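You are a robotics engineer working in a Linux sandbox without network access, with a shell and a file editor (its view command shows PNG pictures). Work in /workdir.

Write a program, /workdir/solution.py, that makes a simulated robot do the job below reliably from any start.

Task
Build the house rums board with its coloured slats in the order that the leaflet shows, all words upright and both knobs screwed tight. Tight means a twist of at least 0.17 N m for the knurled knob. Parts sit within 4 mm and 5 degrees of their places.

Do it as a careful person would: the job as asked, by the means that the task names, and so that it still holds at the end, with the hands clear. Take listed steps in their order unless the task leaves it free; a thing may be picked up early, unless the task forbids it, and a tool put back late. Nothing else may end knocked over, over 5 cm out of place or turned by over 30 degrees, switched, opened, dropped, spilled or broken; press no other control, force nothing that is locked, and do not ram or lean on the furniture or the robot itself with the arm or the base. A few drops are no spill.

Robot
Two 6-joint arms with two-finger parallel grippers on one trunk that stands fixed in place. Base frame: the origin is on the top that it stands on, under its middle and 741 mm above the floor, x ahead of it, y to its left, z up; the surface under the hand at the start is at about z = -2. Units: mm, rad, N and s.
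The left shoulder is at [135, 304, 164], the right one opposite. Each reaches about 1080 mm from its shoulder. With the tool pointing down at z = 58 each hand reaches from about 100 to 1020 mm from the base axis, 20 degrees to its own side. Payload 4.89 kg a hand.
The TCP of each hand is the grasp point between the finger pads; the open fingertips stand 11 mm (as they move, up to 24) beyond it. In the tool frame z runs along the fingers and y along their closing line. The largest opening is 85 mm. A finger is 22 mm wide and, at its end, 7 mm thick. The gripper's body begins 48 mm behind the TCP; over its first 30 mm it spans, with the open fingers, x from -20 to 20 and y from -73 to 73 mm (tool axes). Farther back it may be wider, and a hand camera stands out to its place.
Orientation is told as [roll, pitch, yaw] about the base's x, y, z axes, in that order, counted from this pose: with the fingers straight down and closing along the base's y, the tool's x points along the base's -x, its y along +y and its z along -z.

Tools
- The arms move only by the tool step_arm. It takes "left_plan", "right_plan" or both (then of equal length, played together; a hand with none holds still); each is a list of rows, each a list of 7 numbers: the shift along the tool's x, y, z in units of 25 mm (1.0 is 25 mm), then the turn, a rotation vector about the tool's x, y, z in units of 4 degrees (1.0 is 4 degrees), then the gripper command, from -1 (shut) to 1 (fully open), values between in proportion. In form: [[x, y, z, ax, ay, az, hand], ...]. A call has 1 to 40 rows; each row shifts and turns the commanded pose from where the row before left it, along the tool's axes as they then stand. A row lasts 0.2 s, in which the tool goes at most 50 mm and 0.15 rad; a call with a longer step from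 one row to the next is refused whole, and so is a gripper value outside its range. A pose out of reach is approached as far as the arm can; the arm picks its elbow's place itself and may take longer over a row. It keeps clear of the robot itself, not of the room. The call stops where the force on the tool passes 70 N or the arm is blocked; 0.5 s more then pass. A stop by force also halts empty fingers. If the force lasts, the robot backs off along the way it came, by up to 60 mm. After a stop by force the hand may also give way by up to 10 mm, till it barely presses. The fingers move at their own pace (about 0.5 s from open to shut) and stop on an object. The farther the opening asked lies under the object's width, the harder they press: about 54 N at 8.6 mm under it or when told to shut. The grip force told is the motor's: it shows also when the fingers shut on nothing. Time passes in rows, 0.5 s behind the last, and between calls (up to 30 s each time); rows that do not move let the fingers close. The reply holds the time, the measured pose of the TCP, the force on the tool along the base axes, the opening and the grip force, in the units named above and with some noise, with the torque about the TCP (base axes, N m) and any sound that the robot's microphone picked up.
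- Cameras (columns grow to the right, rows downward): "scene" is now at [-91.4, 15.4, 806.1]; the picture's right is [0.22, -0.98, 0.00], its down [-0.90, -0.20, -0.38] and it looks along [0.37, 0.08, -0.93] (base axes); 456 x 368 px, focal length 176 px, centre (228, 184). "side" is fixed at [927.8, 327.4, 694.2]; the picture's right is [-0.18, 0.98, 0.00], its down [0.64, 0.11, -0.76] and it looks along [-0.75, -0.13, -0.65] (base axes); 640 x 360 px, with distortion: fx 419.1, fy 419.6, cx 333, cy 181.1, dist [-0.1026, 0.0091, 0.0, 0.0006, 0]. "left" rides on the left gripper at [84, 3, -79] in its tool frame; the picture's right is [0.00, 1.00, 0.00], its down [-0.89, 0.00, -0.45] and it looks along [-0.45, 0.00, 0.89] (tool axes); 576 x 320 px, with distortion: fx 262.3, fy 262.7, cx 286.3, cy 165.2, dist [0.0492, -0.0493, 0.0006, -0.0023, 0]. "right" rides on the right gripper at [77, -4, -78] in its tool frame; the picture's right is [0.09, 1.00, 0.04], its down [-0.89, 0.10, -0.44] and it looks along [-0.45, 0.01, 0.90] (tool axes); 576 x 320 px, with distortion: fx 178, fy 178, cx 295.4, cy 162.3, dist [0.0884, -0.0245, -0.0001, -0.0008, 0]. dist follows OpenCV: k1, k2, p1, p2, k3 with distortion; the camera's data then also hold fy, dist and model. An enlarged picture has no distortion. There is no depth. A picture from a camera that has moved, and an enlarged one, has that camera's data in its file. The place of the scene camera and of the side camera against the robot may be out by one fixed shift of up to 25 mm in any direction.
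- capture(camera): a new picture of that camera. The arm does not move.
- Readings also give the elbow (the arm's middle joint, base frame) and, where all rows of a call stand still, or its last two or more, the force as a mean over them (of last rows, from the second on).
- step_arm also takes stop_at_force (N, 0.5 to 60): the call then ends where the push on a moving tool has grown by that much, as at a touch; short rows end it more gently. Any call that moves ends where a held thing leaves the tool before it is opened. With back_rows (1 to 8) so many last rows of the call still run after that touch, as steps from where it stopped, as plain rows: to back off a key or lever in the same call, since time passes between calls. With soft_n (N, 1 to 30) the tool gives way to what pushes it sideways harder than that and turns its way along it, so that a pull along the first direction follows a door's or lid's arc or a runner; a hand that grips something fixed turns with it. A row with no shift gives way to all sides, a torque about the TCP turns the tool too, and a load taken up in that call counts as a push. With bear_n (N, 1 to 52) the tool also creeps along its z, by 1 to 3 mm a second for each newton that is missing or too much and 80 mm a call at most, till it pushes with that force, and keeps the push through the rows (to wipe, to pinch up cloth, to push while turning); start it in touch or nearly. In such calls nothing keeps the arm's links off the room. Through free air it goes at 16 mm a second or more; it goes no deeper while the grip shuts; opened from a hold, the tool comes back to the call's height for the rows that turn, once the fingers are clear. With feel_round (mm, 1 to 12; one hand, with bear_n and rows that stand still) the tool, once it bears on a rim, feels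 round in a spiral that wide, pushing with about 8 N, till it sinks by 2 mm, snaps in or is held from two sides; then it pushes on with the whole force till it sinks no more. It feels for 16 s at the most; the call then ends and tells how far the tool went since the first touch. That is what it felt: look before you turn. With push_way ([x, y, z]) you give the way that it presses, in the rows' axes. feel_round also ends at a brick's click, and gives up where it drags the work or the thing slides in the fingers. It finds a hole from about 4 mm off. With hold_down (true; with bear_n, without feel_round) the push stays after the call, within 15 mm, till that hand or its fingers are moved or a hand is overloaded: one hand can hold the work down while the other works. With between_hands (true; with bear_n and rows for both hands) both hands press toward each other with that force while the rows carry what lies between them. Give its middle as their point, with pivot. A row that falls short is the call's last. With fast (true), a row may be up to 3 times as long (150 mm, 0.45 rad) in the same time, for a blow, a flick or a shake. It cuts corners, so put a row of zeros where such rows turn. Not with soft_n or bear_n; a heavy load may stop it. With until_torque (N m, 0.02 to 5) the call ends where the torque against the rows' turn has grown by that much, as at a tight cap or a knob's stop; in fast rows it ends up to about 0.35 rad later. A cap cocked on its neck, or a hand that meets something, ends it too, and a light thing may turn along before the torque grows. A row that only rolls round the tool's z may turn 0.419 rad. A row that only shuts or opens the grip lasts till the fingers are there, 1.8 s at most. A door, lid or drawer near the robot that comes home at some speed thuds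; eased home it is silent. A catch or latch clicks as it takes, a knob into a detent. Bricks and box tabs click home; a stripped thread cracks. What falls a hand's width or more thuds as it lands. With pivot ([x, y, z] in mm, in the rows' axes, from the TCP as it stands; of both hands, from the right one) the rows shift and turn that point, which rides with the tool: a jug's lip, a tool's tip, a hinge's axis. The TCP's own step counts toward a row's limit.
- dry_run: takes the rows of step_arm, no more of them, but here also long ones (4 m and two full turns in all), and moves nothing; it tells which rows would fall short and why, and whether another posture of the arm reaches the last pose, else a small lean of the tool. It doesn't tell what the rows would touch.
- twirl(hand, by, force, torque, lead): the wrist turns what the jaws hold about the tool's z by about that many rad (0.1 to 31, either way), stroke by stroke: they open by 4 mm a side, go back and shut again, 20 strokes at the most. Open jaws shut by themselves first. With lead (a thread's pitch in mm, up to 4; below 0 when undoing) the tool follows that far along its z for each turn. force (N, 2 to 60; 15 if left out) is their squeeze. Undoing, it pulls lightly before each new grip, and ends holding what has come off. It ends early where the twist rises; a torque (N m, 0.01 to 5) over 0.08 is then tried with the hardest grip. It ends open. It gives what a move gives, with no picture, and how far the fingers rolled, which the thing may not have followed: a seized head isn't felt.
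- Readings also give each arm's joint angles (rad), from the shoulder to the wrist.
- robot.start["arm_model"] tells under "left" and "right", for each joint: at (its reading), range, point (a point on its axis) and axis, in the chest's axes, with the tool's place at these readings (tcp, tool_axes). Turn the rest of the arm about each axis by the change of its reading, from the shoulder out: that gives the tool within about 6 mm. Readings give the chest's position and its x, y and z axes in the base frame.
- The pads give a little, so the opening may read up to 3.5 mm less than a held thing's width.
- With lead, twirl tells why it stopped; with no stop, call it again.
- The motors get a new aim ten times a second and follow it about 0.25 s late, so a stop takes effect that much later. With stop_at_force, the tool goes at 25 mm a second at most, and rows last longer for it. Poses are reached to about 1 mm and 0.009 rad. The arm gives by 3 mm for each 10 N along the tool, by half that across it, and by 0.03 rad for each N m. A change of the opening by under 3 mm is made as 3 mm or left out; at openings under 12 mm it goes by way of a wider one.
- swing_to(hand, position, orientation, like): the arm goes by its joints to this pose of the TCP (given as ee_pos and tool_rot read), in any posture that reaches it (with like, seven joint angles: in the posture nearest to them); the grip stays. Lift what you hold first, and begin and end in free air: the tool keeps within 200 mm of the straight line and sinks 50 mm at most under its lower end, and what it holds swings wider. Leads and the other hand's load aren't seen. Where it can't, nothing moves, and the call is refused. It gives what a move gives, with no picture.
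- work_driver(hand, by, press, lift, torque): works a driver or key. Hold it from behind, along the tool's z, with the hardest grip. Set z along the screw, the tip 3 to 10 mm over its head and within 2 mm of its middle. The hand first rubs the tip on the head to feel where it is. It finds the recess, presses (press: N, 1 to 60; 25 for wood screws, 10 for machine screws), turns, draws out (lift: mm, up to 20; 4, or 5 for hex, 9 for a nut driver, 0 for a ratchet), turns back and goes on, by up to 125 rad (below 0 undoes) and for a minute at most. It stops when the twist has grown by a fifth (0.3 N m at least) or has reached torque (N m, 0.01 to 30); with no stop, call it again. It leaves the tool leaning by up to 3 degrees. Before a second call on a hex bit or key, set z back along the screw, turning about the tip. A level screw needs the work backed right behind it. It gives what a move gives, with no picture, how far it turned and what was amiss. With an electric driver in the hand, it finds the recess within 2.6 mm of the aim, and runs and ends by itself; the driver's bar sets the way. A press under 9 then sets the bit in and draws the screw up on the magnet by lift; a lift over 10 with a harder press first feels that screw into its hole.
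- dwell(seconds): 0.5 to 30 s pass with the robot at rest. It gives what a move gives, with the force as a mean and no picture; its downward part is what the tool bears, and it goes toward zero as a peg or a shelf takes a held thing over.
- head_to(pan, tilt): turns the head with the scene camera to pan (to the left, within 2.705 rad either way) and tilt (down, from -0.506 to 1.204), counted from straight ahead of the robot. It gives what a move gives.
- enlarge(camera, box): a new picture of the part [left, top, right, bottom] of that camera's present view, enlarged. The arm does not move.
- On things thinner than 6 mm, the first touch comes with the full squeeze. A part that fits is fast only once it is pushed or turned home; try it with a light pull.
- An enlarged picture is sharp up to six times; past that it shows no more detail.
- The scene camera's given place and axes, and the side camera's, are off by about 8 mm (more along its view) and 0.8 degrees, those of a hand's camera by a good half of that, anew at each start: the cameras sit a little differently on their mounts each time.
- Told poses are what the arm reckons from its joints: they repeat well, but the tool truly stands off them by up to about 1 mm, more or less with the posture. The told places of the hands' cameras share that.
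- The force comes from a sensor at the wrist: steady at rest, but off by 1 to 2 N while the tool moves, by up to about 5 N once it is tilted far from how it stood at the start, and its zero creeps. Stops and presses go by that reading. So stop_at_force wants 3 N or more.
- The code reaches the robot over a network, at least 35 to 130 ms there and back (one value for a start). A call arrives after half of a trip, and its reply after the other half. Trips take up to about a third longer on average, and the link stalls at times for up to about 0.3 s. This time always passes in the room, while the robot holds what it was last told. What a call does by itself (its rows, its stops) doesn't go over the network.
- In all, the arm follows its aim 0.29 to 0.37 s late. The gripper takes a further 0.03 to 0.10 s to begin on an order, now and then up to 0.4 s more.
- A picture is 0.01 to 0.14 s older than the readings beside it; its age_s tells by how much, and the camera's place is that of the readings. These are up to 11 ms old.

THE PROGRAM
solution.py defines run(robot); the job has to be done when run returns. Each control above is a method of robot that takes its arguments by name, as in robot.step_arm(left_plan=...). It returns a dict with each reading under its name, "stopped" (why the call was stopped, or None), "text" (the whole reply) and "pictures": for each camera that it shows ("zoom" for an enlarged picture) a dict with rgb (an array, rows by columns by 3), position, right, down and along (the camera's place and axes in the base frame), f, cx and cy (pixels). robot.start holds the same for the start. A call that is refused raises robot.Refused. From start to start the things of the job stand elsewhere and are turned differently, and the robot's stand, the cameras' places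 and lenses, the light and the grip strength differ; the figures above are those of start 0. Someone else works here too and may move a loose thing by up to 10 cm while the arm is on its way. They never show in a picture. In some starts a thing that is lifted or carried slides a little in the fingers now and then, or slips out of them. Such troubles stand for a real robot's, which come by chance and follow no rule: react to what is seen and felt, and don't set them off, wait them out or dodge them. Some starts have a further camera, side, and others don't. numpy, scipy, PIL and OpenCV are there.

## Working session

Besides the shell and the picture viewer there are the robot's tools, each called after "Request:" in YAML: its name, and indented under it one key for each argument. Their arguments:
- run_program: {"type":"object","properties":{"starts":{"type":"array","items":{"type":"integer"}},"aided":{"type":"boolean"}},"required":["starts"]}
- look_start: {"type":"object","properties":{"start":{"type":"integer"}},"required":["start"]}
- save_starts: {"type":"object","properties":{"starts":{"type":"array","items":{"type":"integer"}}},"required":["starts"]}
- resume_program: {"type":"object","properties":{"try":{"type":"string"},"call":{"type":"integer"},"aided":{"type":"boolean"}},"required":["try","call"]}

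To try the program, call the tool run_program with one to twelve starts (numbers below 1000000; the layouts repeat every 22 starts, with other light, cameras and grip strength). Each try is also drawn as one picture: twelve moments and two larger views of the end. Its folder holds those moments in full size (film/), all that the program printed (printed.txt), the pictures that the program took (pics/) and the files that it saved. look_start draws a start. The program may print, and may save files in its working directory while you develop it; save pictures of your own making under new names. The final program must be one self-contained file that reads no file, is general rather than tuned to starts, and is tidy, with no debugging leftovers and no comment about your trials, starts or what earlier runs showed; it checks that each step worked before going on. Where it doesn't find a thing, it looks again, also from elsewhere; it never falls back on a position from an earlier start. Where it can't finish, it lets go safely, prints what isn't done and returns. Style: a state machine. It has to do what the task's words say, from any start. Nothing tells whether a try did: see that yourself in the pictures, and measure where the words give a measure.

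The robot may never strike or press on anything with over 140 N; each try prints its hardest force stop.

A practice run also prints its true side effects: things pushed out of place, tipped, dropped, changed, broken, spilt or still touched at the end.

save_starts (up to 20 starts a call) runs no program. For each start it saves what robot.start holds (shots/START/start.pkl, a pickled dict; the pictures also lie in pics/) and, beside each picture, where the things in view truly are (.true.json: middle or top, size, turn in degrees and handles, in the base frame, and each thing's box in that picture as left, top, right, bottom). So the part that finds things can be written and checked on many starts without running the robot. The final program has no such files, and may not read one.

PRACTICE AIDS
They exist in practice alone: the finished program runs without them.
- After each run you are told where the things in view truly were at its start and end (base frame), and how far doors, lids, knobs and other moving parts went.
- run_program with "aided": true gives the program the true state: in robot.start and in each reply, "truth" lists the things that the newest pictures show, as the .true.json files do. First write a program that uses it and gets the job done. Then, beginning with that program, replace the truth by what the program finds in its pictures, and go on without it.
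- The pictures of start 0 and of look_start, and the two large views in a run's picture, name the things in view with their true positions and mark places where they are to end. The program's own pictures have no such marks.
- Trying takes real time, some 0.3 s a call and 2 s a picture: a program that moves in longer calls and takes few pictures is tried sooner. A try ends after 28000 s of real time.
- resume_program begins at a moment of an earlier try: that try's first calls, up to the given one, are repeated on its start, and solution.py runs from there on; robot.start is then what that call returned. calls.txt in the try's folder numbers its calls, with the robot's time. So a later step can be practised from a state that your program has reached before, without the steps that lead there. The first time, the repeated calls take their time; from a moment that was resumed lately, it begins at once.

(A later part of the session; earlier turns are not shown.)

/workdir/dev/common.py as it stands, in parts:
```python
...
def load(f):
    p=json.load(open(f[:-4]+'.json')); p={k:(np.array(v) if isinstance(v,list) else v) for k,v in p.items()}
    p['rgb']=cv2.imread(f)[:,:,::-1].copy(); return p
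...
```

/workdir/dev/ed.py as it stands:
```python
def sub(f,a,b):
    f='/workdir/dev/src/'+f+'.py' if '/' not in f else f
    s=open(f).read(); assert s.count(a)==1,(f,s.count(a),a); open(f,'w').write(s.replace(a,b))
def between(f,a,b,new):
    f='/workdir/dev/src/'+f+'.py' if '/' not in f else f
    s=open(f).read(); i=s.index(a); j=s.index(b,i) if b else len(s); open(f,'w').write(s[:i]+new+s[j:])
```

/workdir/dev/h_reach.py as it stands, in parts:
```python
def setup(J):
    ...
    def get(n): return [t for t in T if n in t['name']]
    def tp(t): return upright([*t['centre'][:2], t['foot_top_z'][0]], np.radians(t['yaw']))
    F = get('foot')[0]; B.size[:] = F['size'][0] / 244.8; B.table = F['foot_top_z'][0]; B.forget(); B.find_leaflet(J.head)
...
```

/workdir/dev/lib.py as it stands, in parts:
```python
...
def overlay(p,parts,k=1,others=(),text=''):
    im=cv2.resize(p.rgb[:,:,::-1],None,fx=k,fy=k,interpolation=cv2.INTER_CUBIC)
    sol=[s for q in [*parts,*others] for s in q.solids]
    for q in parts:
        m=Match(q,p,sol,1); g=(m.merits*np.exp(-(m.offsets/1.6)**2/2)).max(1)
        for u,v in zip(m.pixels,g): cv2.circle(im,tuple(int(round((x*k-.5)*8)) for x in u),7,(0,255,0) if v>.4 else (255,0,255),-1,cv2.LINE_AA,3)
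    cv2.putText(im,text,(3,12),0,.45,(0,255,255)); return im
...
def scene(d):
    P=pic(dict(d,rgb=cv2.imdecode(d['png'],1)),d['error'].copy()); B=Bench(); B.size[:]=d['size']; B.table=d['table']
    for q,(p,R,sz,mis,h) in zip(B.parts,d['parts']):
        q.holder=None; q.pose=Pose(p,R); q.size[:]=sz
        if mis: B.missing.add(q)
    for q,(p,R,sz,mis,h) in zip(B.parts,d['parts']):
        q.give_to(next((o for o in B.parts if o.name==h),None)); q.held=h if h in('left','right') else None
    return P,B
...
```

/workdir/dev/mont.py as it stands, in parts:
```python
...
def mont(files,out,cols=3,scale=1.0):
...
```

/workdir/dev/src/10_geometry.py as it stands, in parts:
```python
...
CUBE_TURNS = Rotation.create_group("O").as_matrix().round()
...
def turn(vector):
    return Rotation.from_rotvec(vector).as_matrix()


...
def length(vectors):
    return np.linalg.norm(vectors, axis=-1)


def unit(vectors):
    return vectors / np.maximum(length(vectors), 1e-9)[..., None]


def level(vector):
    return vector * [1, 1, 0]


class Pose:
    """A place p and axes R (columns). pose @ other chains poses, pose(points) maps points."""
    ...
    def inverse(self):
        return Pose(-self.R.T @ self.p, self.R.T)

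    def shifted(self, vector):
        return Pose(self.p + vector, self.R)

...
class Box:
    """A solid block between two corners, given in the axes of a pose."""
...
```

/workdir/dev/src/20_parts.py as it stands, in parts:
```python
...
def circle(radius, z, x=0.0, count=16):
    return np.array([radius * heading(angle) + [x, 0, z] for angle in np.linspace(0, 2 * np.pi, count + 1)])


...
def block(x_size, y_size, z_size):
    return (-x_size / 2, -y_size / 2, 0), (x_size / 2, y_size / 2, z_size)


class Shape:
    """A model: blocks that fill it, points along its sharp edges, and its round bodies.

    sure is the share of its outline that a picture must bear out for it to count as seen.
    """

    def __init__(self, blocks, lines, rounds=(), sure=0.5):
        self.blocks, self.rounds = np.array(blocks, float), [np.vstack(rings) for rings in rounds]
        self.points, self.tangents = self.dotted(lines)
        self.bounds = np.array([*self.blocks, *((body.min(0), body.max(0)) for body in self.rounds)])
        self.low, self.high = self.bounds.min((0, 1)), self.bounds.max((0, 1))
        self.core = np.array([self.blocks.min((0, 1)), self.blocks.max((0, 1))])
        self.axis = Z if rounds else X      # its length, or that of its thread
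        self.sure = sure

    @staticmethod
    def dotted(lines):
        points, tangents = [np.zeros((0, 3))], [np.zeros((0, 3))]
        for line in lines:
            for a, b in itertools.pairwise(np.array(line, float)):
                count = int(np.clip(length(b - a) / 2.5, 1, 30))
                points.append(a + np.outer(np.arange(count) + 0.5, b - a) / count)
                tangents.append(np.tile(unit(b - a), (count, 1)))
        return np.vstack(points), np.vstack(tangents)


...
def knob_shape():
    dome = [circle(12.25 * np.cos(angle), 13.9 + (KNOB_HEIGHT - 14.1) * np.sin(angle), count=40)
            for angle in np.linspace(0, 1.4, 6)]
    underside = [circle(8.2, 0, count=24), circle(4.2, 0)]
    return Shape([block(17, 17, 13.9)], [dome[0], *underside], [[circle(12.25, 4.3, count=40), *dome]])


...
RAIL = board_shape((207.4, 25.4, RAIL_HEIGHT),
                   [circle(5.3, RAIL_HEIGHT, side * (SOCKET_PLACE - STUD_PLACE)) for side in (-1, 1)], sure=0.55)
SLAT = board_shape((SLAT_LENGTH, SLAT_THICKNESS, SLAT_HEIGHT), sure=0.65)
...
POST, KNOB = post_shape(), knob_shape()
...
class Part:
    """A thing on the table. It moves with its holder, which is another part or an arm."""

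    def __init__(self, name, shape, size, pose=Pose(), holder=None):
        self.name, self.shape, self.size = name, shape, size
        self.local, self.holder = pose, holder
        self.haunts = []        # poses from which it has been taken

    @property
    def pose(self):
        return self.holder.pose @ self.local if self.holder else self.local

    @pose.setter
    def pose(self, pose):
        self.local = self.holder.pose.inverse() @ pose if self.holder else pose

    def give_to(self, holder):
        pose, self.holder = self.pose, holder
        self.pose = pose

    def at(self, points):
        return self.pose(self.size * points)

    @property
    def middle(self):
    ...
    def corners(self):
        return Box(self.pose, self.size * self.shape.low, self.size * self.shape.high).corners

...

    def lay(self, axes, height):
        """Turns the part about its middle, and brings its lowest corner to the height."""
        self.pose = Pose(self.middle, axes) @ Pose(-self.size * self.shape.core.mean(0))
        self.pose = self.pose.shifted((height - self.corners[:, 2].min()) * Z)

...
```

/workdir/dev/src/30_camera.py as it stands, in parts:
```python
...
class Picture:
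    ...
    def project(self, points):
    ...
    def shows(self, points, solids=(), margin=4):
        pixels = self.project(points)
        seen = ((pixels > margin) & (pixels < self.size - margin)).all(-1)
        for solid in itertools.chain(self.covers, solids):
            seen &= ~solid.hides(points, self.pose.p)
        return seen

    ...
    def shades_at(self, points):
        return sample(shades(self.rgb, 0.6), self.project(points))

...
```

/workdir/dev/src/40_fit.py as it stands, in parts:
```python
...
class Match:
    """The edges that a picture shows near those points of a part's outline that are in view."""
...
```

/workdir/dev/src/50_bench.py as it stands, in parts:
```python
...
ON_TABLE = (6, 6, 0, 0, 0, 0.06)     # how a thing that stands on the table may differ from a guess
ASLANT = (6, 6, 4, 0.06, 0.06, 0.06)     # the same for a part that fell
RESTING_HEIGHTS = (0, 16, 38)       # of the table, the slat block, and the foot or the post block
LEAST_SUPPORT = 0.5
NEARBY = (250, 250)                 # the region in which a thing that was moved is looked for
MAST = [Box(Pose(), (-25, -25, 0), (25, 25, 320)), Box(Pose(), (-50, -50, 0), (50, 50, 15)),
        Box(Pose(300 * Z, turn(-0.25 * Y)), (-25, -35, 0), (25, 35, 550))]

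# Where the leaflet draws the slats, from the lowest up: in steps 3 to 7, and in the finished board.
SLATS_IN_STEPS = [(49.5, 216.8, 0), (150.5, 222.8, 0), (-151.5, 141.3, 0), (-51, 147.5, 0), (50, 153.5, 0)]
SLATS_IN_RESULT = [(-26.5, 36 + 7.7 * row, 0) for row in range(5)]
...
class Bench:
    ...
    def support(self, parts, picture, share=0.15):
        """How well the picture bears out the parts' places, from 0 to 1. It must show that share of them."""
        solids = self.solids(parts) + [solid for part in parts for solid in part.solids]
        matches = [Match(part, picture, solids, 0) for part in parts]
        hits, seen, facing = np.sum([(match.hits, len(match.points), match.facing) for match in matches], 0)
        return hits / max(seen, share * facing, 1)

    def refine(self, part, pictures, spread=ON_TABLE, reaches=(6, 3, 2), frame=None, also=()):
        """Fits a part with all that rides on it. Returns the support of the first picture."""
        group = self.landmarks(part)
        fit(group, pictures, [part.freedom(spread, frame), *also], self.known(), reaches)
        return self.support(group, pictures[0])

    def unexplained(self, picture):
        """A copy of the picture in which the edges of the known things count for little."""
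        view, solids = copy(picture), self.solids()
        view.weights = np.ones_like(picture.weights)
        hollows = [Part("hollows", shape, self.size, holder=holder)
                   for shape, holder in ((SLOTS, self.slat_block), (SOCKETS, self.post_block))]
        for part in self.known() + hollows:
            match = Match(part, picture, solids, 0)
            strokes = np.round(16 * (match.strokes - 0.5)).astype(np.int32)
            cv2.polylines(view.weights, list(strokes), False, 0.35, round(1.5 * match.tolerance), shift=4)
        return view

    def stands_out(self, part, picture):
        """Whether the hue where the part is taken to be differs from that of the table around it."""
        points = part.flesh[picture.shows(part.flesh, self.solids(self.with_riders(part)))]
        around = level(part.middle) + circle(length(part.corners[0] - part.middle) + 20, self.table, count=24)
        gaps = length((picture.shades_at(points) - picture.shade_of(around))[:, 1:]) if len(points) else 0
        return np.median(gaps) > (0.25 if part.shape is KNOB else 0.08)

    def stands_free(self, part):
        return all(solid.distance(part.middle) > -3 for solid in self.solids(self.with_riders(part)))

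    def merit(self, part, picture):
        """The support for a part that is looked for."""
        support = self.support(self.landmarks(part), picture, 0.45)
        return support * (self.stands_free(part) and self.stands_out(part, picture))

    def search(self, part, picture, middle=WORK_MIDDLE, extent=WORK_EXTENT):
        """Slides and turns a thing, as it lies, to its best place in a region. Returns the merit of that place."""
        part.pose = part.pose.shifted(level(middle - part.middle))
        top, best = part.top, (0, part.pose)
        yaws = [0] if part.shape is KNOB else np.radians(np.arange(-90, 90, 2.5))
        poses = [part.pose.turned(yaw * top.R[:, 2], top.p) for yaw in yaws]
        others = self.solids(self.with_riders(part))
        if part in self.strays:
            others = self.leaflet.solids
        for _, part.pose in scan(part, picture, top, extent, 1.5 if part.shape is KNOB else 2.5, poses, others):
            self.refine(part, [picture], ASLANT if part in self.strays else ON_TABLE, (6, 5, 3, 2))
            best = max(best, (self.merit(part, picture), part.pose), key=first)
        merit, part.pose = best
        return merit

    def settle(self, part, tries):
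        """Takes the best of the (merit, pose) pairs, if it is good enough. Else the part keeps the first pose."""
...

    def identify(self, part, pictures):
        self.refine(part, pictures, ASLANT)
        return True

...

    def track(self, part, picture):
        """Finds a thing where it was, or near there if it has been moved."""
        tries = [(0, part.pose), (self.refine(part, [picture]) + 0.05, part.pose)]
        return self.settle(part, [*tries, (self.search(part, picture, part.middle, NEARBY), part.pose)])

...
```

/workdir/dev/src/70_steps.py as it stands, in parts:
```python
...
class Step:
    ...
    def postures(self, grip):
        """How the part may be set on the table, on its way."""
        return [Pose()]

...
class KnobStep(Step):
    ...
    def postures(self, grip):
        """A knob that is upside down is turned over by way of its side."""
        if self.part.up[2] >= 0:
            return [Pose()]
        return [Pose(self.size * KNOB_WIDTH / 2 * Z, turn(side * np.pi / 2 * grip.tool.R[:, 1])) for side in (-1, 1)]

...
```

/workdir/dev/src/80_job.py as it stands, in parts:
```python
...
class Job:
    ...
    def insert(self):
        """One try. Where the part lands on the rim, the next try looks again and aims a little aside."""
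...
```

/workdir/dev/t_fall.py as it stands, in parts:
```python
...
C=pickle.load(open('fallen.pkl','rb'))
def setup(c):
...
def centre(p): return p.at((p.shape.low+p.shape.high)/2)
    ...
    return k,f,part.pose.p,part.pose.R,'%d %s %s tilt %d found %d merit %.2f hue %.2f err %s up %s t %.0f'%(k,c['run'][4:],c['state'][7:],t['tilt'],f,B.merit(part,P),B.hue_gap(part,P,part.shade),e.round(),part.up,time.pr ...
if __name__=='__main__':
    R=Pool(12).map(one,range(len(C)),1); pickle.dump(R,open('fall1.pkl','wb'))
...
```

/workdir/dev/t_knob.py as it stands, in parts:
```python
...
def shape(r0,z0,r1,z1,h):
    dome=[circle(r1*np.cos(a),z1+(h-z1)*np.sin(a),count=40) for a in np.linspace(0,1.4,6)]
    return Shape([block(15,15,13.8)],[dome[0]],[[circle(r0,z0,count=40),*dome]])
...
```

View /workdir/dev/m.png

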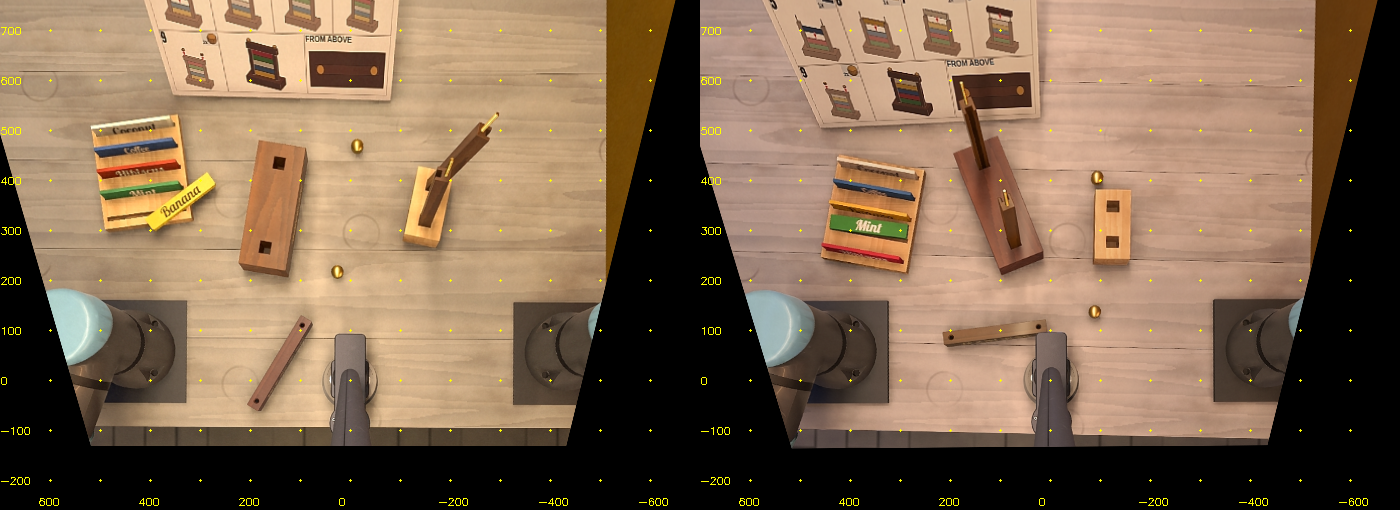

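```bash
cd /workdir/dev && cat > /tmp/e.py <<'E'
import sys; sys.path.insert(0,'/workdir/dev')
from ed import *
between('50_bench','ASLANT =','LEAST_SUPPORT','''ASLANT = (6, 6, 6, 0.1, 0.1, 0.1)    # the same for a part that fell
RESTING_HEIGHTS = (0, 16, 38)       # of the table, the slat block, and the foot or the post block
''')
between('50_bench','MAST = ','\n# Where the leaflet','''
# The head's mast and the arms' base plates.
FIXTURES = [Box(Pose(), (-25, -25, 0), (25, 25, 320)), Box(Pose(), (-50, -50, 0), (50, 50, 15)),
            Box(Pose(300 * Z, turn(-0.25 * Y)), (-25, -35, 0), (25, 35, 550)),
            *(Box(Pose((60, y, -9)), *block(204, 204, 9)) for y in (-423, 423))]
''')
sub('50_bench','*MAST,','*FIXTURES,')
sub('50_bench','''        return support * (self.stands_free(part) and self.stands_out(part, picture))''','''        anywhere = part in self.strays and part.shape is not KNOB
        return support * (self.stands_free(part) and (anywhere or self.stands_out(part, picture)))''')
sub('50_bench','''            others = self.leaflet.solids
''','''            others = [*self.leaflet.solids, *FIXTURES]
''')
between('50_bench','    def identify','    def track','''    def postures(self, part, heights):
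        """Lays a stray on one side after the other, at each of the heights over the table."""
        rolls = {KNOB: [0], POST: [np.pi / 2]}.get(part.shape, [0, np.pi / 2])
        for roll, height in itertools.product(rolls, heights) if part in self.strays else [(0, 0)]:
            part.lay(turn(roll * X), self.table + height)
            yield

    def find(self, part, picture, *region):
        """Looks for a missing thing: upright on the table, or, if it fell, on any side and on other things too."""
        tries = [(0, part.pose)]
        for _ in self.postures(part, RESTING_HEIGHTS):
            tries.append((self.search(part, picture, *region), part.pose))
        return self.settle(part, tries)

    def weigh(self, part, views, guesses, reaches):
        """Fits each guess to all views, and keeps the one that explains the most edges with the fewest misses."""
        tries = []
        for part.pose in guesses:
            self.refine(part, views, np.multiply(ASLANT, 2), reaches)
            matches = [Match(part, view, self.solids([part]), 0) for view in views]
            tries.append((sum(match.hits - 0.5 * len(match.points) for match in matches), part.pose))
        self.tries = tries
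        part.pose = max(tries, key=first)[1]

    def identify(self, part, pictures):
        """Finds from several pictures just how a stray lies. Returns whether it is there at all."""
        views = [self.unexplained(picture, part) for picture in pictures]
        middle, guesses = part.middle, [part.pose]
        extent = [length(part.corners[0] - middle) + 35] * 2
        for view in views[:2]:
            for _ in self.postures(part, (8, 27, *RESTING_HEIGHTS)):
                self.search(part, view, middle, extent)
                guesses.append(part.pose)
        self.weigh(part, views, guesses, (10, 7, 4, 2))
        self.weigh(part, views, [part.spun(axes) for axes in part.shape.lookalikes], (5, 3, 2, 1))
        return np.mean(sorted(self.support([part], view) for view in views)[-2:])

''')
sub('50_bench','''    def unexplained(self, picture):
        """A copy of the picture in which the edges of the known things count for little."""
        view, solids = copy(picture), self.solids()''','''    def unexplained(self, picture, stray):
        """A copy of the picture in which the edges of all known things but the stray count for little."""
        view, solids = copy(picture), self.solids([stray])''')
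sub('50_bench','for part in self.known() + hollows','for part in self.known([stray]) + hollows')
sub('20_parts','''    def lay(self, axes, height):
        """Turns the part about its middle, and brings its lowest corner to the height."""
        self.pose = Pose(self.middle, axes) @ Pose(-self.size * self.shape.core.mean(0))
''','''    def spun(self, axes):
        """Its pose if it were turned about its middle, to these axes within its own."""
        return Pose(self.middle, self.pose.R @ axes) @ Pose(-self.size * self.shape.core.mean(0))

    def lay(self, axes, height):
        """Turns the part to the axes, and brings its lowest corner to the height."""
        self.pose = self.spun(self.pose.R.T @ axes)
''')
sub('20_parts','''    @staticmethod
    def dotted''','''    @property
    def lookalikes(self):
        """The turns after which it fills about the same room."""
        if self is KNOB:
            return [turn(angle * X) for angle in (0, np.pi)] + [turn(way) for way in circle(np.pi / 2, 0, count=12)]
        return [axes for axes in CUBE_TURNS if self.axis @ axes @ self.axis]

    @staticmethod
    def dotted''')
E
python3 /tmp/e.py; cat > t_id.py <<'E'
from t_fall import *
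def run_(r):
    known={}; out=[]
    for k,c in enumerate(C):
        if c['run']!=r: continue
        P,B,part,t,ts=setup(c); t0=time.process_time()
        for i,(p,R) in known.items():
            if B.parts[i] is not part: B.parts[i].pose=Pose(p,R); B.missing.discard(B.parts[i])
        V=[scene(v)[0] for v in c['views']]; V=V[1:]+V[:1]
        if part.shape is POST and t['tilt']<30: part.pose=part.haunts[0]
        else:
            part.lay(turn(np.pi/2*X*(part.shape is POST)),B.table); part.pose=part.pose.shifted(level(t['centre']-part.middle)+(4,-3,0))
        s=B.identify(part,V); e=centre(part)-t['centre']; tilt=np.degrees(np.arccos(np.clip(part.pose.R[2,2],-1,1)))
        ev=sorted([x[0] for x in B.tries])[::-1]
        good=length(e)<3 and (abs(tilt-t['tilt'])<6 or part.shape in(SLAT,RAIL) and abs(180-tilt-t['tilt'])<6)
        if length(e)<8: known[B.parts.index(part)]=(part.pose.p,part.pose.R)
        out.append((k,good,B.parts.index(part),part.pose.p,part.pose.R,length(e),'%s%d %s %d/%.0f s %.2f e %s ev %s %.0fs'%('' if good else 'BAD ',k,c['state'][-4:],t['tilt'],tilt,s,e.round(1),np.array(ev)[[0,1,4]].round(),time.process_time()-t0)))
    return out
if __name__=='__main__':
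    R=sum(Pool(2).map(run_,sorted({c['run'] for c in C}),1),[]); pickle.dump(R,open('id.pkl','wb'))
    for r in R: print(r[-1].replace('  ',' '))
    print(sum(r[1] for r in R))
E
time python3 t_id.py
```

```text
BAD 0 groo 16/92 s 0.41 e [ 62.3  85.7 -140.3] ev [-49. -58. -87.] 5s
1 groo 0/1 s 0.60 e [-1.2 -0.8 -0.2] ev [ 37. 24. -40.] 4s
2 bana 90/94 s 0.75 e [0.8 1.6 1.8] ev [ 65. 65. -63.] 6s
3 titl 0/180 s 0.93 e [0.7 0.6 1.1] ev [138. 138. 60.] 8s
4 knur 0/0 s 0.86 e [-0.  0.8 -0.3] ev [92. 30. 1.] 3s
BAD 5 knur 180/1 s 0.88 e [0.8 0.7 0.8] ev [ 74. 69. -14.] 4s
BAD 6 groo 0/0 s 0.73 e [0.3 0.1 3.6] ev [121. 82. -34.] 4s
7 groo 90/90 s 0.71 e [ 0. -0.5 0.2] ev [125. 78. 59.] 4s
8 coff 90/91 s 0.76 e [ 0. -0.4 -0.1] ev [ 49. 49. -52.] 6s
9 titl 0/0 s 0.87 e [-0.1 0.1 1.9] ev [164. 164. 63.] 8s
10 knur 0/1 s 0.86 e [ 0. -0.5 1.6] ev [ 69.  4. -30.] 4s
11 knur 0/2 s 0.84 e [-0.6 -0.1 1.5] ev [75. 15. -7.] 4s
12 groo 0/0 s 0.72 e [-0.2 0.1 1.1] ev [110. 76. -6.] 5s
13 groo 101/101 s 0.76 e [-0.5 0.1 2. ] ev [172. 139. 28.] 5s
14 mint 90/88 s 0.85 e [-0.3 0.1 1.2] ev [ 121. 121. -108.] 7s
15 hibi 0/178 s 0.69 e [-0.1 -0.3 0.9] ev [ 44.  44. -103.] 6s
16 titl 0/0 s 0.85 e [0.2 0.7 2. ] ev [135. 135. -3.] 8s
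BAD 17 knur 180/3 s 0.87 e [-0.  0.8 0.8] ev [ 87. 83. -15.] 4s
18 knur 180/179 s 0.59 e [-0.5 0.5 0.8] ev [ 15. -7. -52.] 4s
19 bana 90/86 s 0.79 e [-0.4 -0.8 0.5] ev [ 94. 94. -75.] 7s
20 coff 5/5 s 0.77 e [-0. -0.1 0.4] ev [ 71. 71. -69.] 6s
21 coco 0/0 s 0.90 e [-0.1 -0.3 0.5] ev [132. 132. -40.] 6s
22 hibi 85/89 s 0.76 e [ 0.4 -0.3 0.2] ev [ 89. 89. -91.] 6s
23 mint 70/71 s 0.78 e [-0.8 -0.4 0.5] ev [ 92. 92. -92.] 6s
24 titl 0/0 s 0.86 e [-0.8 -0.5 1.1] ev [174. 174. 74.] 8s
25 knur 0/0 s 0.90 e [-0.4 0.  0. ] ev [100. 18.  5.] 4s
26 knur 0/2 s 0.89 e [ 0.4 -0.4 0.3] ev [89. 33. 2.] 4s
27 mint 90/89 s 0.72 e [-0.1 0.3 -0.9] ev [ 50. 50. -79.] 6s
28 hibi 88/88 s 0.74 e [-0.  0.2 -0.9] ev [ 74. 74. -95.] 7s
29 coff 90/88 s 0.74 e [ 0.1 -0.3 -0.1] ev [ 45. 45. -45.] 6s
30 coco 90/90 s 0.74 e [-0.7 0.1 0.1] ev [ 55. 55. -66.] 6s
31 titl 102/101 s 0.87 e [-0.9 0.6 -0.4] ev [158. 158.  9.] 8s
32 knur 0/2 s 0.87 e [-0.2 0.4 -0.2] ev [ 74. 11. -14.] 4s
BAD 33 knur 180/5 s 0.81 e [ 0.6 -0.2 1.3] ev [ 65. 62. -14.] 3s
34 mint 90/91 s 0.62 e [-0.8 1.  1.1] ev [ 24. 24. -72.] 6s
35 coco 0/180 s 0.77 e [-0.2 0.2 0.7] ev [ 45. 45. -88.] 6s
36 bana 94/92 s 0.74 e [ 0.5 0.3 -0.4] ev [ 68. 68. -81.] 6s
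37 hibi 0/1 s 0.75 e [ 0.2 0.1 -0.3] ev [ 58. 58. -37.] 6s
38 titl 90/90 s 0.87 e [-0.5 -0.3 0.7] ev [118. 118. 22.] 8s
39 knur 0/1 s 0.89 e [0.1 0.6 0.5] ev [ 63.  5. -30.] 4s
40 knur 180/180 s 0.79 e [0.1 0.1 1. ] ev [ 69. 62. -19.] 4s
BAD 41 mint 90/84 s 0.86 e [0.9 1.2 0.7] ev [ 64. 64. -59.] 6s
BAD 42 hibi 90/98 s 0.77 e [0. 0.3 1. ] ev [ 76. 76. -92.] 6s
43 coff 90/86 s 0.83 e [0.3 1.2 0.4] ev [ 113. 113. -100.] 7s
44 titl 0/180 s 0.86 e [ 0.4 -0.  2.1] ev [142. 142. 22.] 8s
45 knur 90/92 s 0.66 e [-0.1 -0.4 1.8] ev [ 39. 34. -21.] 4s
46 knur 0/1 s 0.89 e [1.6 0.1 0.4] ev [90. 35. 5.] 4s
BAD 47 groo 104/103 s 0.72 e [ 1.3 -1.2 -4.9] ev [123. 81. 70.] 5s
BAD 48 groo 102/102 s 0.75 e [-1.2 0.3 3.1] ev [117. 65. 42.] 5s
49 hibi 90/94 s 0.76 e [-0.2 0.5 0.1] ev [ 60. 60. -68.] 6s
50 mint 0/180 s 0.71 e [ 0.3 -0.1 1.8] ev [ 26. 26. -58.] 6s
51 titl 90/90 s 0.86 e [-0.4 0.7 0.8] ev [144. 144. 34.] 8s
52 knur 0/1 s 0.91 e [-0.5 0.8 -0.4] ev [93. 15. -4.] 4s
53 mint 90/89 s 0.68 e [-0.2 0.6 -1.4] ev [ 33. 33. -67.] 6s
54 hibi 90/90 s 0.68 e [-0.2 0.4 -1.6] ev [ 46. 46. -52.] 6s
55 coco 90/90 s 0.70 e [ 0.2 -0.3 1.6] ev [ 27. 27. -70.] 6s
56 titl 0/179 s 0.86 e [ 0.2 -0.3 -0.4] ev [112. 112. 48.] 8s
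57 knur 0/3 s 0.81 e [ 0.3 0.2 -0.6] ev [79. 14. -7.] 4s
58 knur 0/1 s 0.80 e [ 0.1 -0.4 0.3] ev [ 66.  9. -11.] 3s
59 mint 92/88 s 0.82 e [ 0.3 -0.4 2.2] ev [102. 102. -71.] 6s
60 coco 0/1 s 0.79 e [ 0.6 -0.1 2.5] ev [ 55. 55. -68.] 6s
BAD 61 bana 0/1 s 0.80 e [0.5 0. 3. ] ev [ 96. 96. -65.] 6s
62 hibi 90/86 s 0.86 e [ 0.3 -0.3 1.3] ev [ 90. 90. -59.] 6s
63 titl 90/90 s 0.77 e [0.3 0.5 1.4] ev [ 90. 90. -10.] 8s
64 groo 90/89 s 0.86 e [ 0.2 -0.7 0.3] ev [220. 54. 30.] 5s
65 groo 90/90 s 0.77 e [-0.8 0.5 1. ] ev [168. 123. 90.] 5s
66 bana 7/172 s 0.87 e [-0.1 -0.5 0.5] ev [124. 124. -90.] 7s
67 coff 89/88 s 0.68 e [-1.3 -0.4 0.6] ev [ 57.  57. -107.] 7s
68 titl 90/90 s 0.82 e [-0.2 -0.8 1.5] ev [94. 94. 14.] 8s
69 knur 0/0 s 0.89 e [-0.1 0.5 0.2] ev [ 45. -20. -43.] 4s
BAD 70 knur 180/2 s 0.86 e [-0.7 -0.1 1. ] ev [ 71. 63. -29.] 4s
71 bana 90/89 s 0.78 e [-0.5 0.9 -0.1] ev [ 85. 85. -56.] 6s
72 coff 88/89 s 0.72 e [ 0.1 1.4 -1. ] ev [ 60. 60. -72.] 6s
BAD 73 coco 4/76 s 0.74 e [ 42.8 -35.9 40.1] ev [31. 31. -1.] 3s
74 hibi 0/1 s 0.71 e [ 0.4 0. -1. ] ev [ 39. 39. -63.] 6s
75 mint 90/89 s 0.77 e [ 0.  1. -2.3] ev [ 52. 52. -65.] 6s
76 titl 90/89 s 0.84 e [-0.  0.4 0.1] ev [128. 128. 21.] 8s
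77 knur 90/90 s 0.64 e [-0.5 0.2 0.4] ev [ 20. 17. -23.] 4s
78 knur 0/1 s 0.83 e [0.6 0.5 0.1] ev [ 67. 15. -10.] 3s
67
real	3m54.312s
user	7m26.665s
sys	0m1.187s
```

```bash
cd /workdir/dev && cat > t_v.py <<'E'
from t_fall import *
R={r[0]:r for r in pickle.load(open('id.pkl','rb'))}
ims=[]
for k in (5,17,18,33,70,45,77,4):
    c=C[k]; P,B,part,t,ts=setup(c); V=[scene(v)[0] for v in c['views']]; V=V[1:]+V[:1]; part.pose=Pose(*R[k][3:5])
    if t['tilt']==180: part.lay(turn(np.pi*X),B.table); B.refine(part,V,ON_TABLE)
    for v in V[:2]:
        im=overlay(v,[part],2); im=cv2.getRectSubPix(im,(300,300),tuple(map(float,2*v.project(centre(part))))); cv2.putText(im,'%d %.2f'%(k,B.support([part],v)),(3,12),0,.45,(0,255,255)); ims.append(im)
mont(ims,'m.png',4,1)
E
python3 t_v.py
```

```text
(no output)
```

View /workdir/dev/m.png

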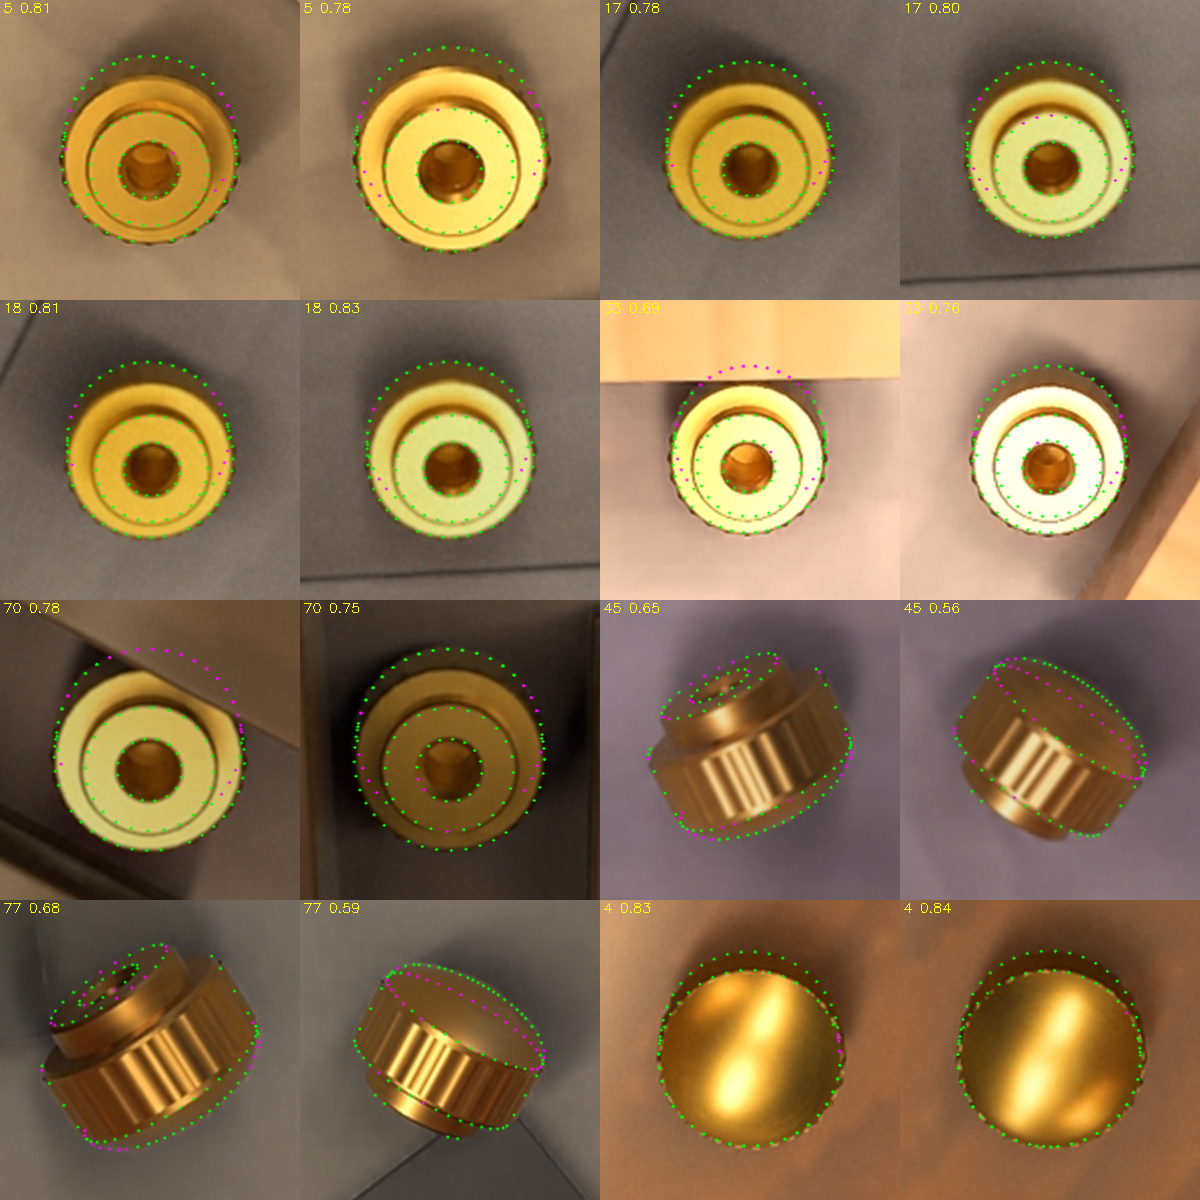

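```bash
cd /workdir/dev && python3 - <<'E'
from ed import *
sub('20_parts','[circle(8.2, 0, count=24), circle(4.2, 0)]','[circle(radius, 0, count=48) for radius in (8.2, 4.2)]')
E
cat > t_v.py <<'E'
from t_fall import *
R={r[0]:r for r in pickle.load(open('id.pkl','rb'))}
ims=[]
for k in map(int,sys.argv[1:]):
    c=C[k]; P,B,part,t,ts=setup(c); V=[scene(v)[0] for v in c['views']]; V=V[1:]+V[:1]; part.pose=Pose(*R[k][3:5])
    for v in V[:3]:
        im=overlay(v,[part],1,B.known()); im=cv2.getRectSubPix(im,(440,320),tuple(map(float,v.size/2))); cv2.putText(im,'%d %.2f'%(k,B.support([part],v)),(3,12),0,.45,(0,255,255)); ims.append(im)
mont(ims,'m.png',3,1)
E
python3 t_v.py 0 6 47 48
```

```text
(no output)
```

View /workdir/dev/m.png

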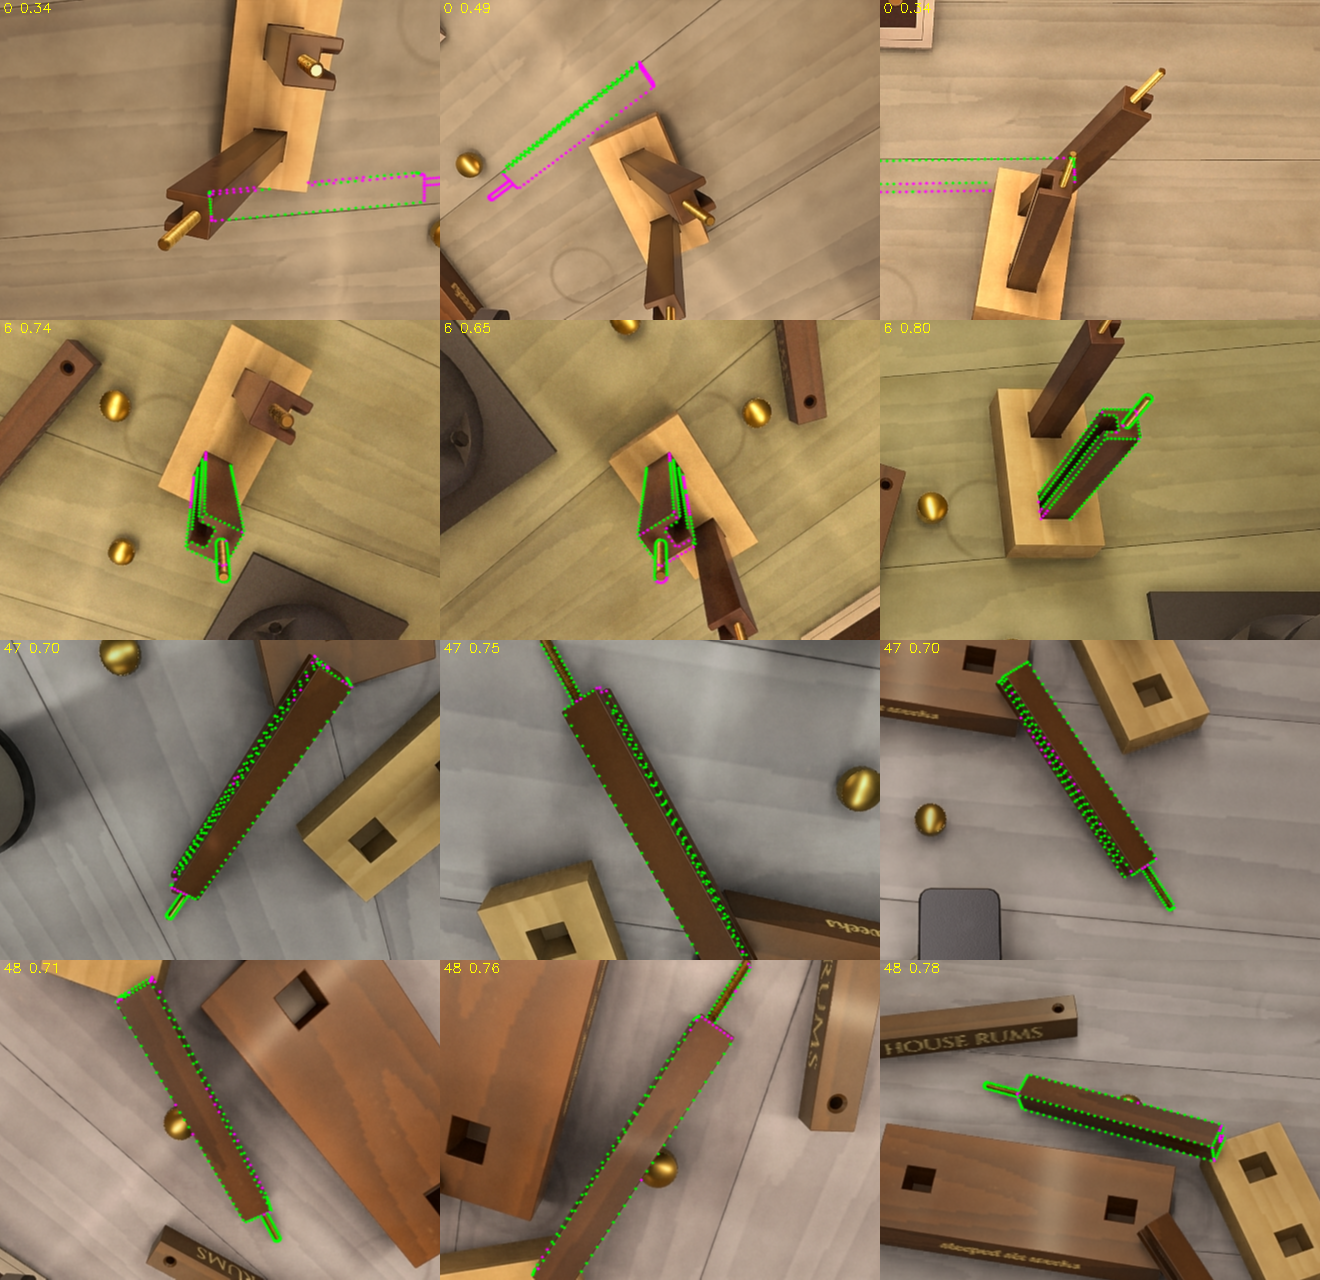

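```bash
cd /workdir/dev && cat > t_v.py <<'E'
from t_fall import *
R={r[0]:r for r in pickle.load(open('id.pkl','rb'))}
ims=[]; last=None
for k,c in enumerate(C):
    P,B,part,t,ts=setup(c)
    if c['run']!=last:
        last=c['run']; F=[t for t in c['mosaic']['truth']+c['views'][0]['truth'] if t['tilt']==0 and t['foot_top_z'][0]<0]
        print(last[4:],'table err %.1f'%(B.table-np.mean([f['foot_top_z'][0] for f in F])) if F else '',end='; ')
    if part.shape not in(SLAT,RAIL) or R[k][5]>8: continue
    V=[scene(v)[0] for v in c['views']]; V=V[1:]+V[:1]; part.pose=Pose(*R[k][3:5]); row=[]
    lo,hi=part.shape.core
    for v in V:
        side=np.sign(part.pose.inverse()(v.pose.p)[1])
        u,w=np.meshgrid(np.arange(-70,70.1,.7),np.arange(14,-14.1,-.7))
        pts=part.at(np.stack([-side*u,0*u+side*hi[1],w+hi[2]/2],-1))
        row.append(v.colours(pts)[:,:,::-1].astype(np.uint8))
    im=np.vstack(row).copy(); cv2.putText(im,'%d'%k,(1,12),0,.45,(0,255,255)); ims.append(im)
mont(ims,'m.png',7,1)
E
python3 t_v.py
```

```text
start0 table err 0.3; start11 table err 1.2; start14 table err 1.6; start16 table err 1.1; start17 table err 0.4; start18 table err -2.0; start2 table err -1.6; start21 table err 0.3; start3 table err 0.7; start4 table err 1.1; start5 table err 0.2; start6 table err 0.4; 
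```

View /workdir/dev/m.png

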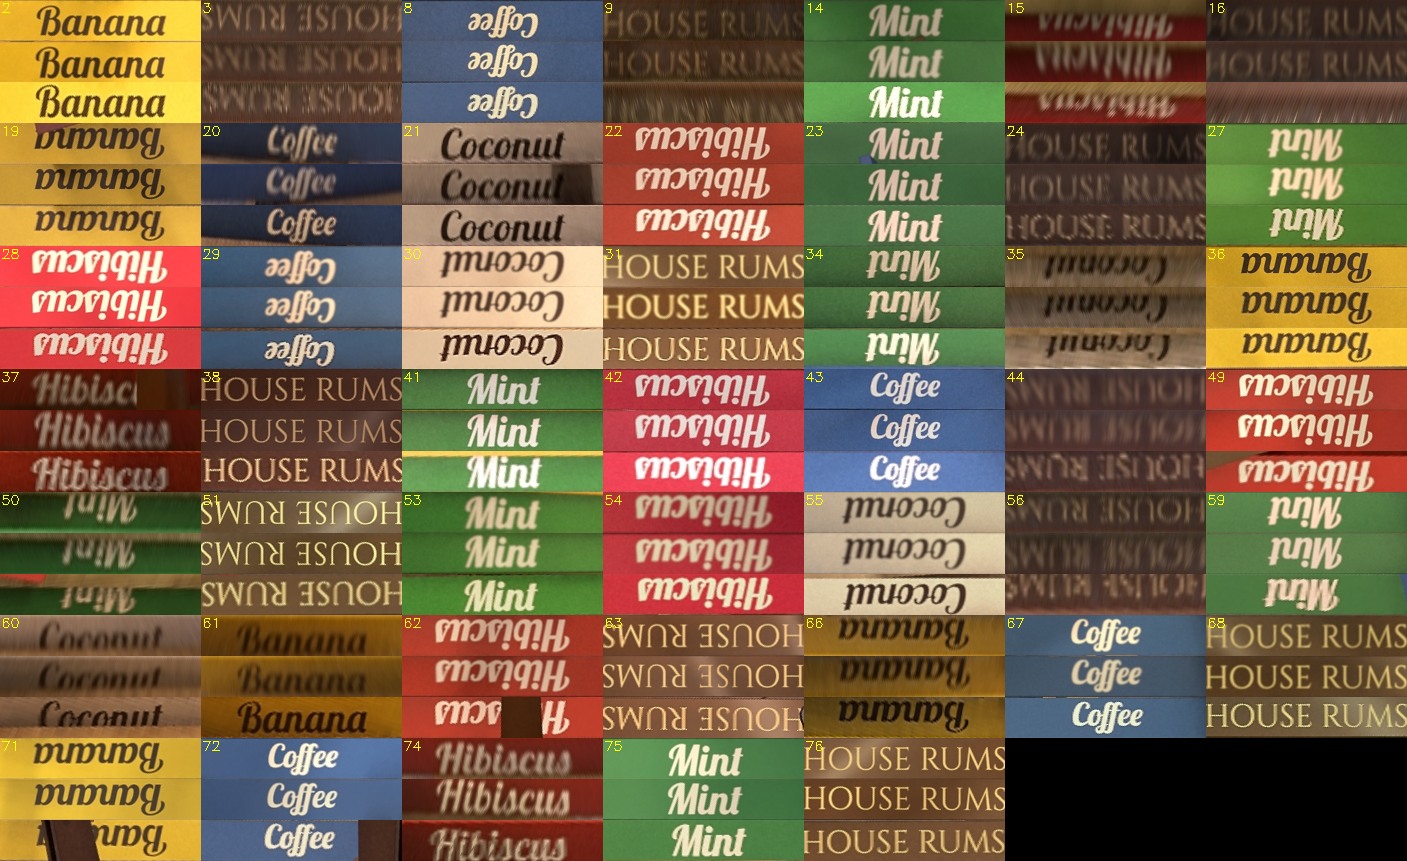

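```bash
cd /workdir/dev && cp id.pkl id_words.pkl && cat > t_word.py <<'E'
from t_fall import *
R={r[0]:r for r in pickle.load(open('id_words.pkl','rb'))}
DOWNS={3,8,15,19,22,27,28,29,30,34,35,36,42,44,49,50,51,54,55,56,59,62,63,66,71}
def lettering(self, part, picture):
    high = part.shape.core[1]
    side = np.sign(part.pose.inverse()(picture.pose.p)[1])
    right, up = np.meshgrid(np.linspace(-56, 56, 161), np.linspace(-11, 11, 33))
    points = part.at(np.stack([-side * right, np.full(up.shape, side * high[1]), up + high[2] / 2], -1))
    seen = ndimage.binary_erosion(picture.shows(points, self.solids([part])),iterations=3,border_value=1)
    light = picture.shades_at(points)[..., 0]
    if seen.sum()<50: return 0,0,0
    ink = abs(light - np.median(light[seen]))
    ink = seen*np.minimum(ink / np.percentile(ink[seen], 90), 1) ** 2
    ink/=ink.sum()
    u=right-(ink*right).sum(); v=up-(ink*up).sum()
    face=abs(unit(picture.pose.p-part.middle)@part.pose.R[:,1])
    if part.shape is SLAT: return -(ink*u*v*v).sum()/60,seen.mean(),face
    return -40*(ink*np.sign(right)*(abs(abs(right)-6)<2.5)).sum(),seen.mean(),face
for k,c in enumerate(C):
    if c['state'][-4:] in('knur','groo') or R[k][5]>8: continue
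    P,B,part,t,ts=setup(c)
    V=[scene(v)[0] for v in c['views']]; V=V[1:]+V[:1]; part.pose=Pose(*R[k][3:5]); sg=-1 if k in DOWNS else 1
    print(k,c['state'][-4:],t['tilt'],*['%.1f(%.1f,%.1f)'%(sg*a,b,f) for a,b,f in (lettering(B,part,v) for v in V)],end=' | ')
E
python3 t_word.py
```

```text
2 bana 90 -0.3(1.0,1.0) -0.3(1.0,0.9) 2.6(1.0,0.8) | 3 titl 0 2.0(1.0,0.3) 0.8(1.0,0.3) 1.8(1.0,0.2) | 8 coff 90 0.7(1.0,1.0) 0.8(1.0,1.0) 0.8(1.0,0.9) | 9 titl 0 -0.6(1.0,0.3) 0.4(1.0,0.3) 0.7(1.0,0.1) | 14 mint 90 1.0(1.0,1.0) 1.0(1.0,0.9) 0.9(1.0,0.8) | 15 hibi 0 -0.6(0.7,0.3) -0.5(0.6,0.2) -1.3(0.7,0.2) | 16 titl 0 1.6(1.0,0.3) 2.1(1.0,0.3) 0.1(1.0,0.1) | 19 bana 90 3.3(1.0,0.9) 2.0(1.0,1.0) 2.2(1.0,0.9) | 20 coff 5 -1.0(0.9,0.3) 1.7(0.9,0.3) 0.0(0.9,0.5) | 21 coco 0 1.8(1.0,0.3) -0.3(1.0,0.3) 1.5(1.0,0.5) | 22 hibi 85 3.0(1.0,0.9) 3.0(1.0,0.9) -0.1(1.0,0.8) | 23 mint 70 0.8(1.0,1.0) 0.9(1.0,0.8) 0.9(1.0,0.8) | 24 titl 0 1.8(1.0,0.3) 0.8(1.0,0.2) 0.8(1.0,0.4) | 27 mint 90 1.2(1.0,1.0) 1.4(1.0,1.0) 0.9(1.0,0.8) | 28 hibi 88 -0.6(1.0,1.0) 3.2(1.0,1.0) 1.6(1.0,1.0) | 29 coff 90 -0.7(1.0,1.0) -1.0(1.0,1.0) 0.5(1.0,0.8) | 30 coco 90 1.9(1.0,1.0) 1.9(1.0,1.0) 1.7(1.0,0.8) | 31 titl 102 2.2(1.0,1.0) 2.3(1.0,0.9) 2.3(1.0,0.9) | 34 mint 90 0.2(1.0,1.0) 0.2(1.0,1.0) 0.7(1.0,0.9) | 35 coco 0 0.1(0.6,0.2) 0.4(0.6,0.2) 0.3(0.6,0.4) | 36 bana 94 3.0(1.0,1.0) 3.2(1.0,1.0) 2.5(1.0,0.9) | 37 hibi 0 0.2(0.7,0.3) -1.0(1.0,0.2) -0.8(1.0,0.5) | 38 titl 90 2.8(1.0,1.0) 2.5(1.0,1.0) 0.5(1.0,0.9) | 41 mint 90 0.1(1.0,1.0) 0.2(1.0,0.9) 0.1(0.8,0.8) | 42 hibi 90 2.6(1.0,1.0) 1.3(1.0,0.9) -0.4(1.0,0.9) | 43 coff 90 0.8(1.0,1.0) 1.1(1.0,0.9) 0.8(1.0,0.9) | 44 titl 0 -2.2(1.0,0.3) 1.0(1.0,0.3) 0.5(1.0,0.3) | 49 hibi 90 3.7(1.0,1.0) 3.3(1.0,0.9) 1.5(1.0,0.8) | 50 mint 0 -0.1(0.7,0.3) 0.9(0.7,0.3) 0.8(0.7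,0.6) | 51 titl 90 0.9(1.0,1.0) 1.7(1.0,1.0) 3.3(1.0,0.8) | 53 mint 90 1.2(1.0,1.0) 1.1(1.0,1.0) 0.3(1.0,0.8) | 54 hibi 90 -0.2(1.0,1.0) 0.6(1.0,1.0) -0.2(1.0,0.8) | 55 coco 90 1.8(1.0,1.0) 1.7(1.0,1.0) 0.9(1.0,0.8) | 56 titl 0 1.3(1.0,0.3) -0.5(1.0,0.2) 2.7(1.0,0.3) | 59 mint 92 1.0(1.0,0.9) 1.0(1.0,0.9) 0.9(1.0,0.6) | 60 coco 0 1.9(0.8,0.2) -1.9(0.8,0.3) 0.1(0.8,0.5) | 61 bana 0 -5.1(1.0,0.3) 4.5(1.0,0.3) 0.8(1.0,0.5) | 62 hibi 90 1.7(1.0,0.9) 0.1(1.0,1.0) 4.8(0.7,0.8) | 63 titl 90 1.9(1.0,1.0) 2.7(1.0,1.0) 1.1(1.0,1.0) | 66 bana 7 1.8(1.0,0.3) 4.3(1.0,0.2) 3.3(1.0,0.4) | 67 coff 89 0.9(1.0,0.9) 0.8(1.0,0.9) 0.7(1.0,0.8) | 68 titl 90 1.7(1.0,1.0) 2.6(1.0,1.0) 1.8(1.0,0.8) | 71 bana 90 2.3(1.0,0.9) 2.2(1.0,0.9) 1.9(0.7,0.8) | 72 coff 88 2.1(1.0,0.9) 1.9(1.0,1.0) 0.8(0.8,0.8) | 74 hibi 0 -0.7(1.0,0.3) 0.6(1.0,0.3) 1.7(1.0,0.4) | 75 mint 90 -0.4(1.0,1.0) -0.1(1.0,1.0) 0.9(1.0,0.8) | 76 titl 90 0.8(1.0,0.9) 1.7(1.0,1.0) 3.0(1.0,1.0) | 
```

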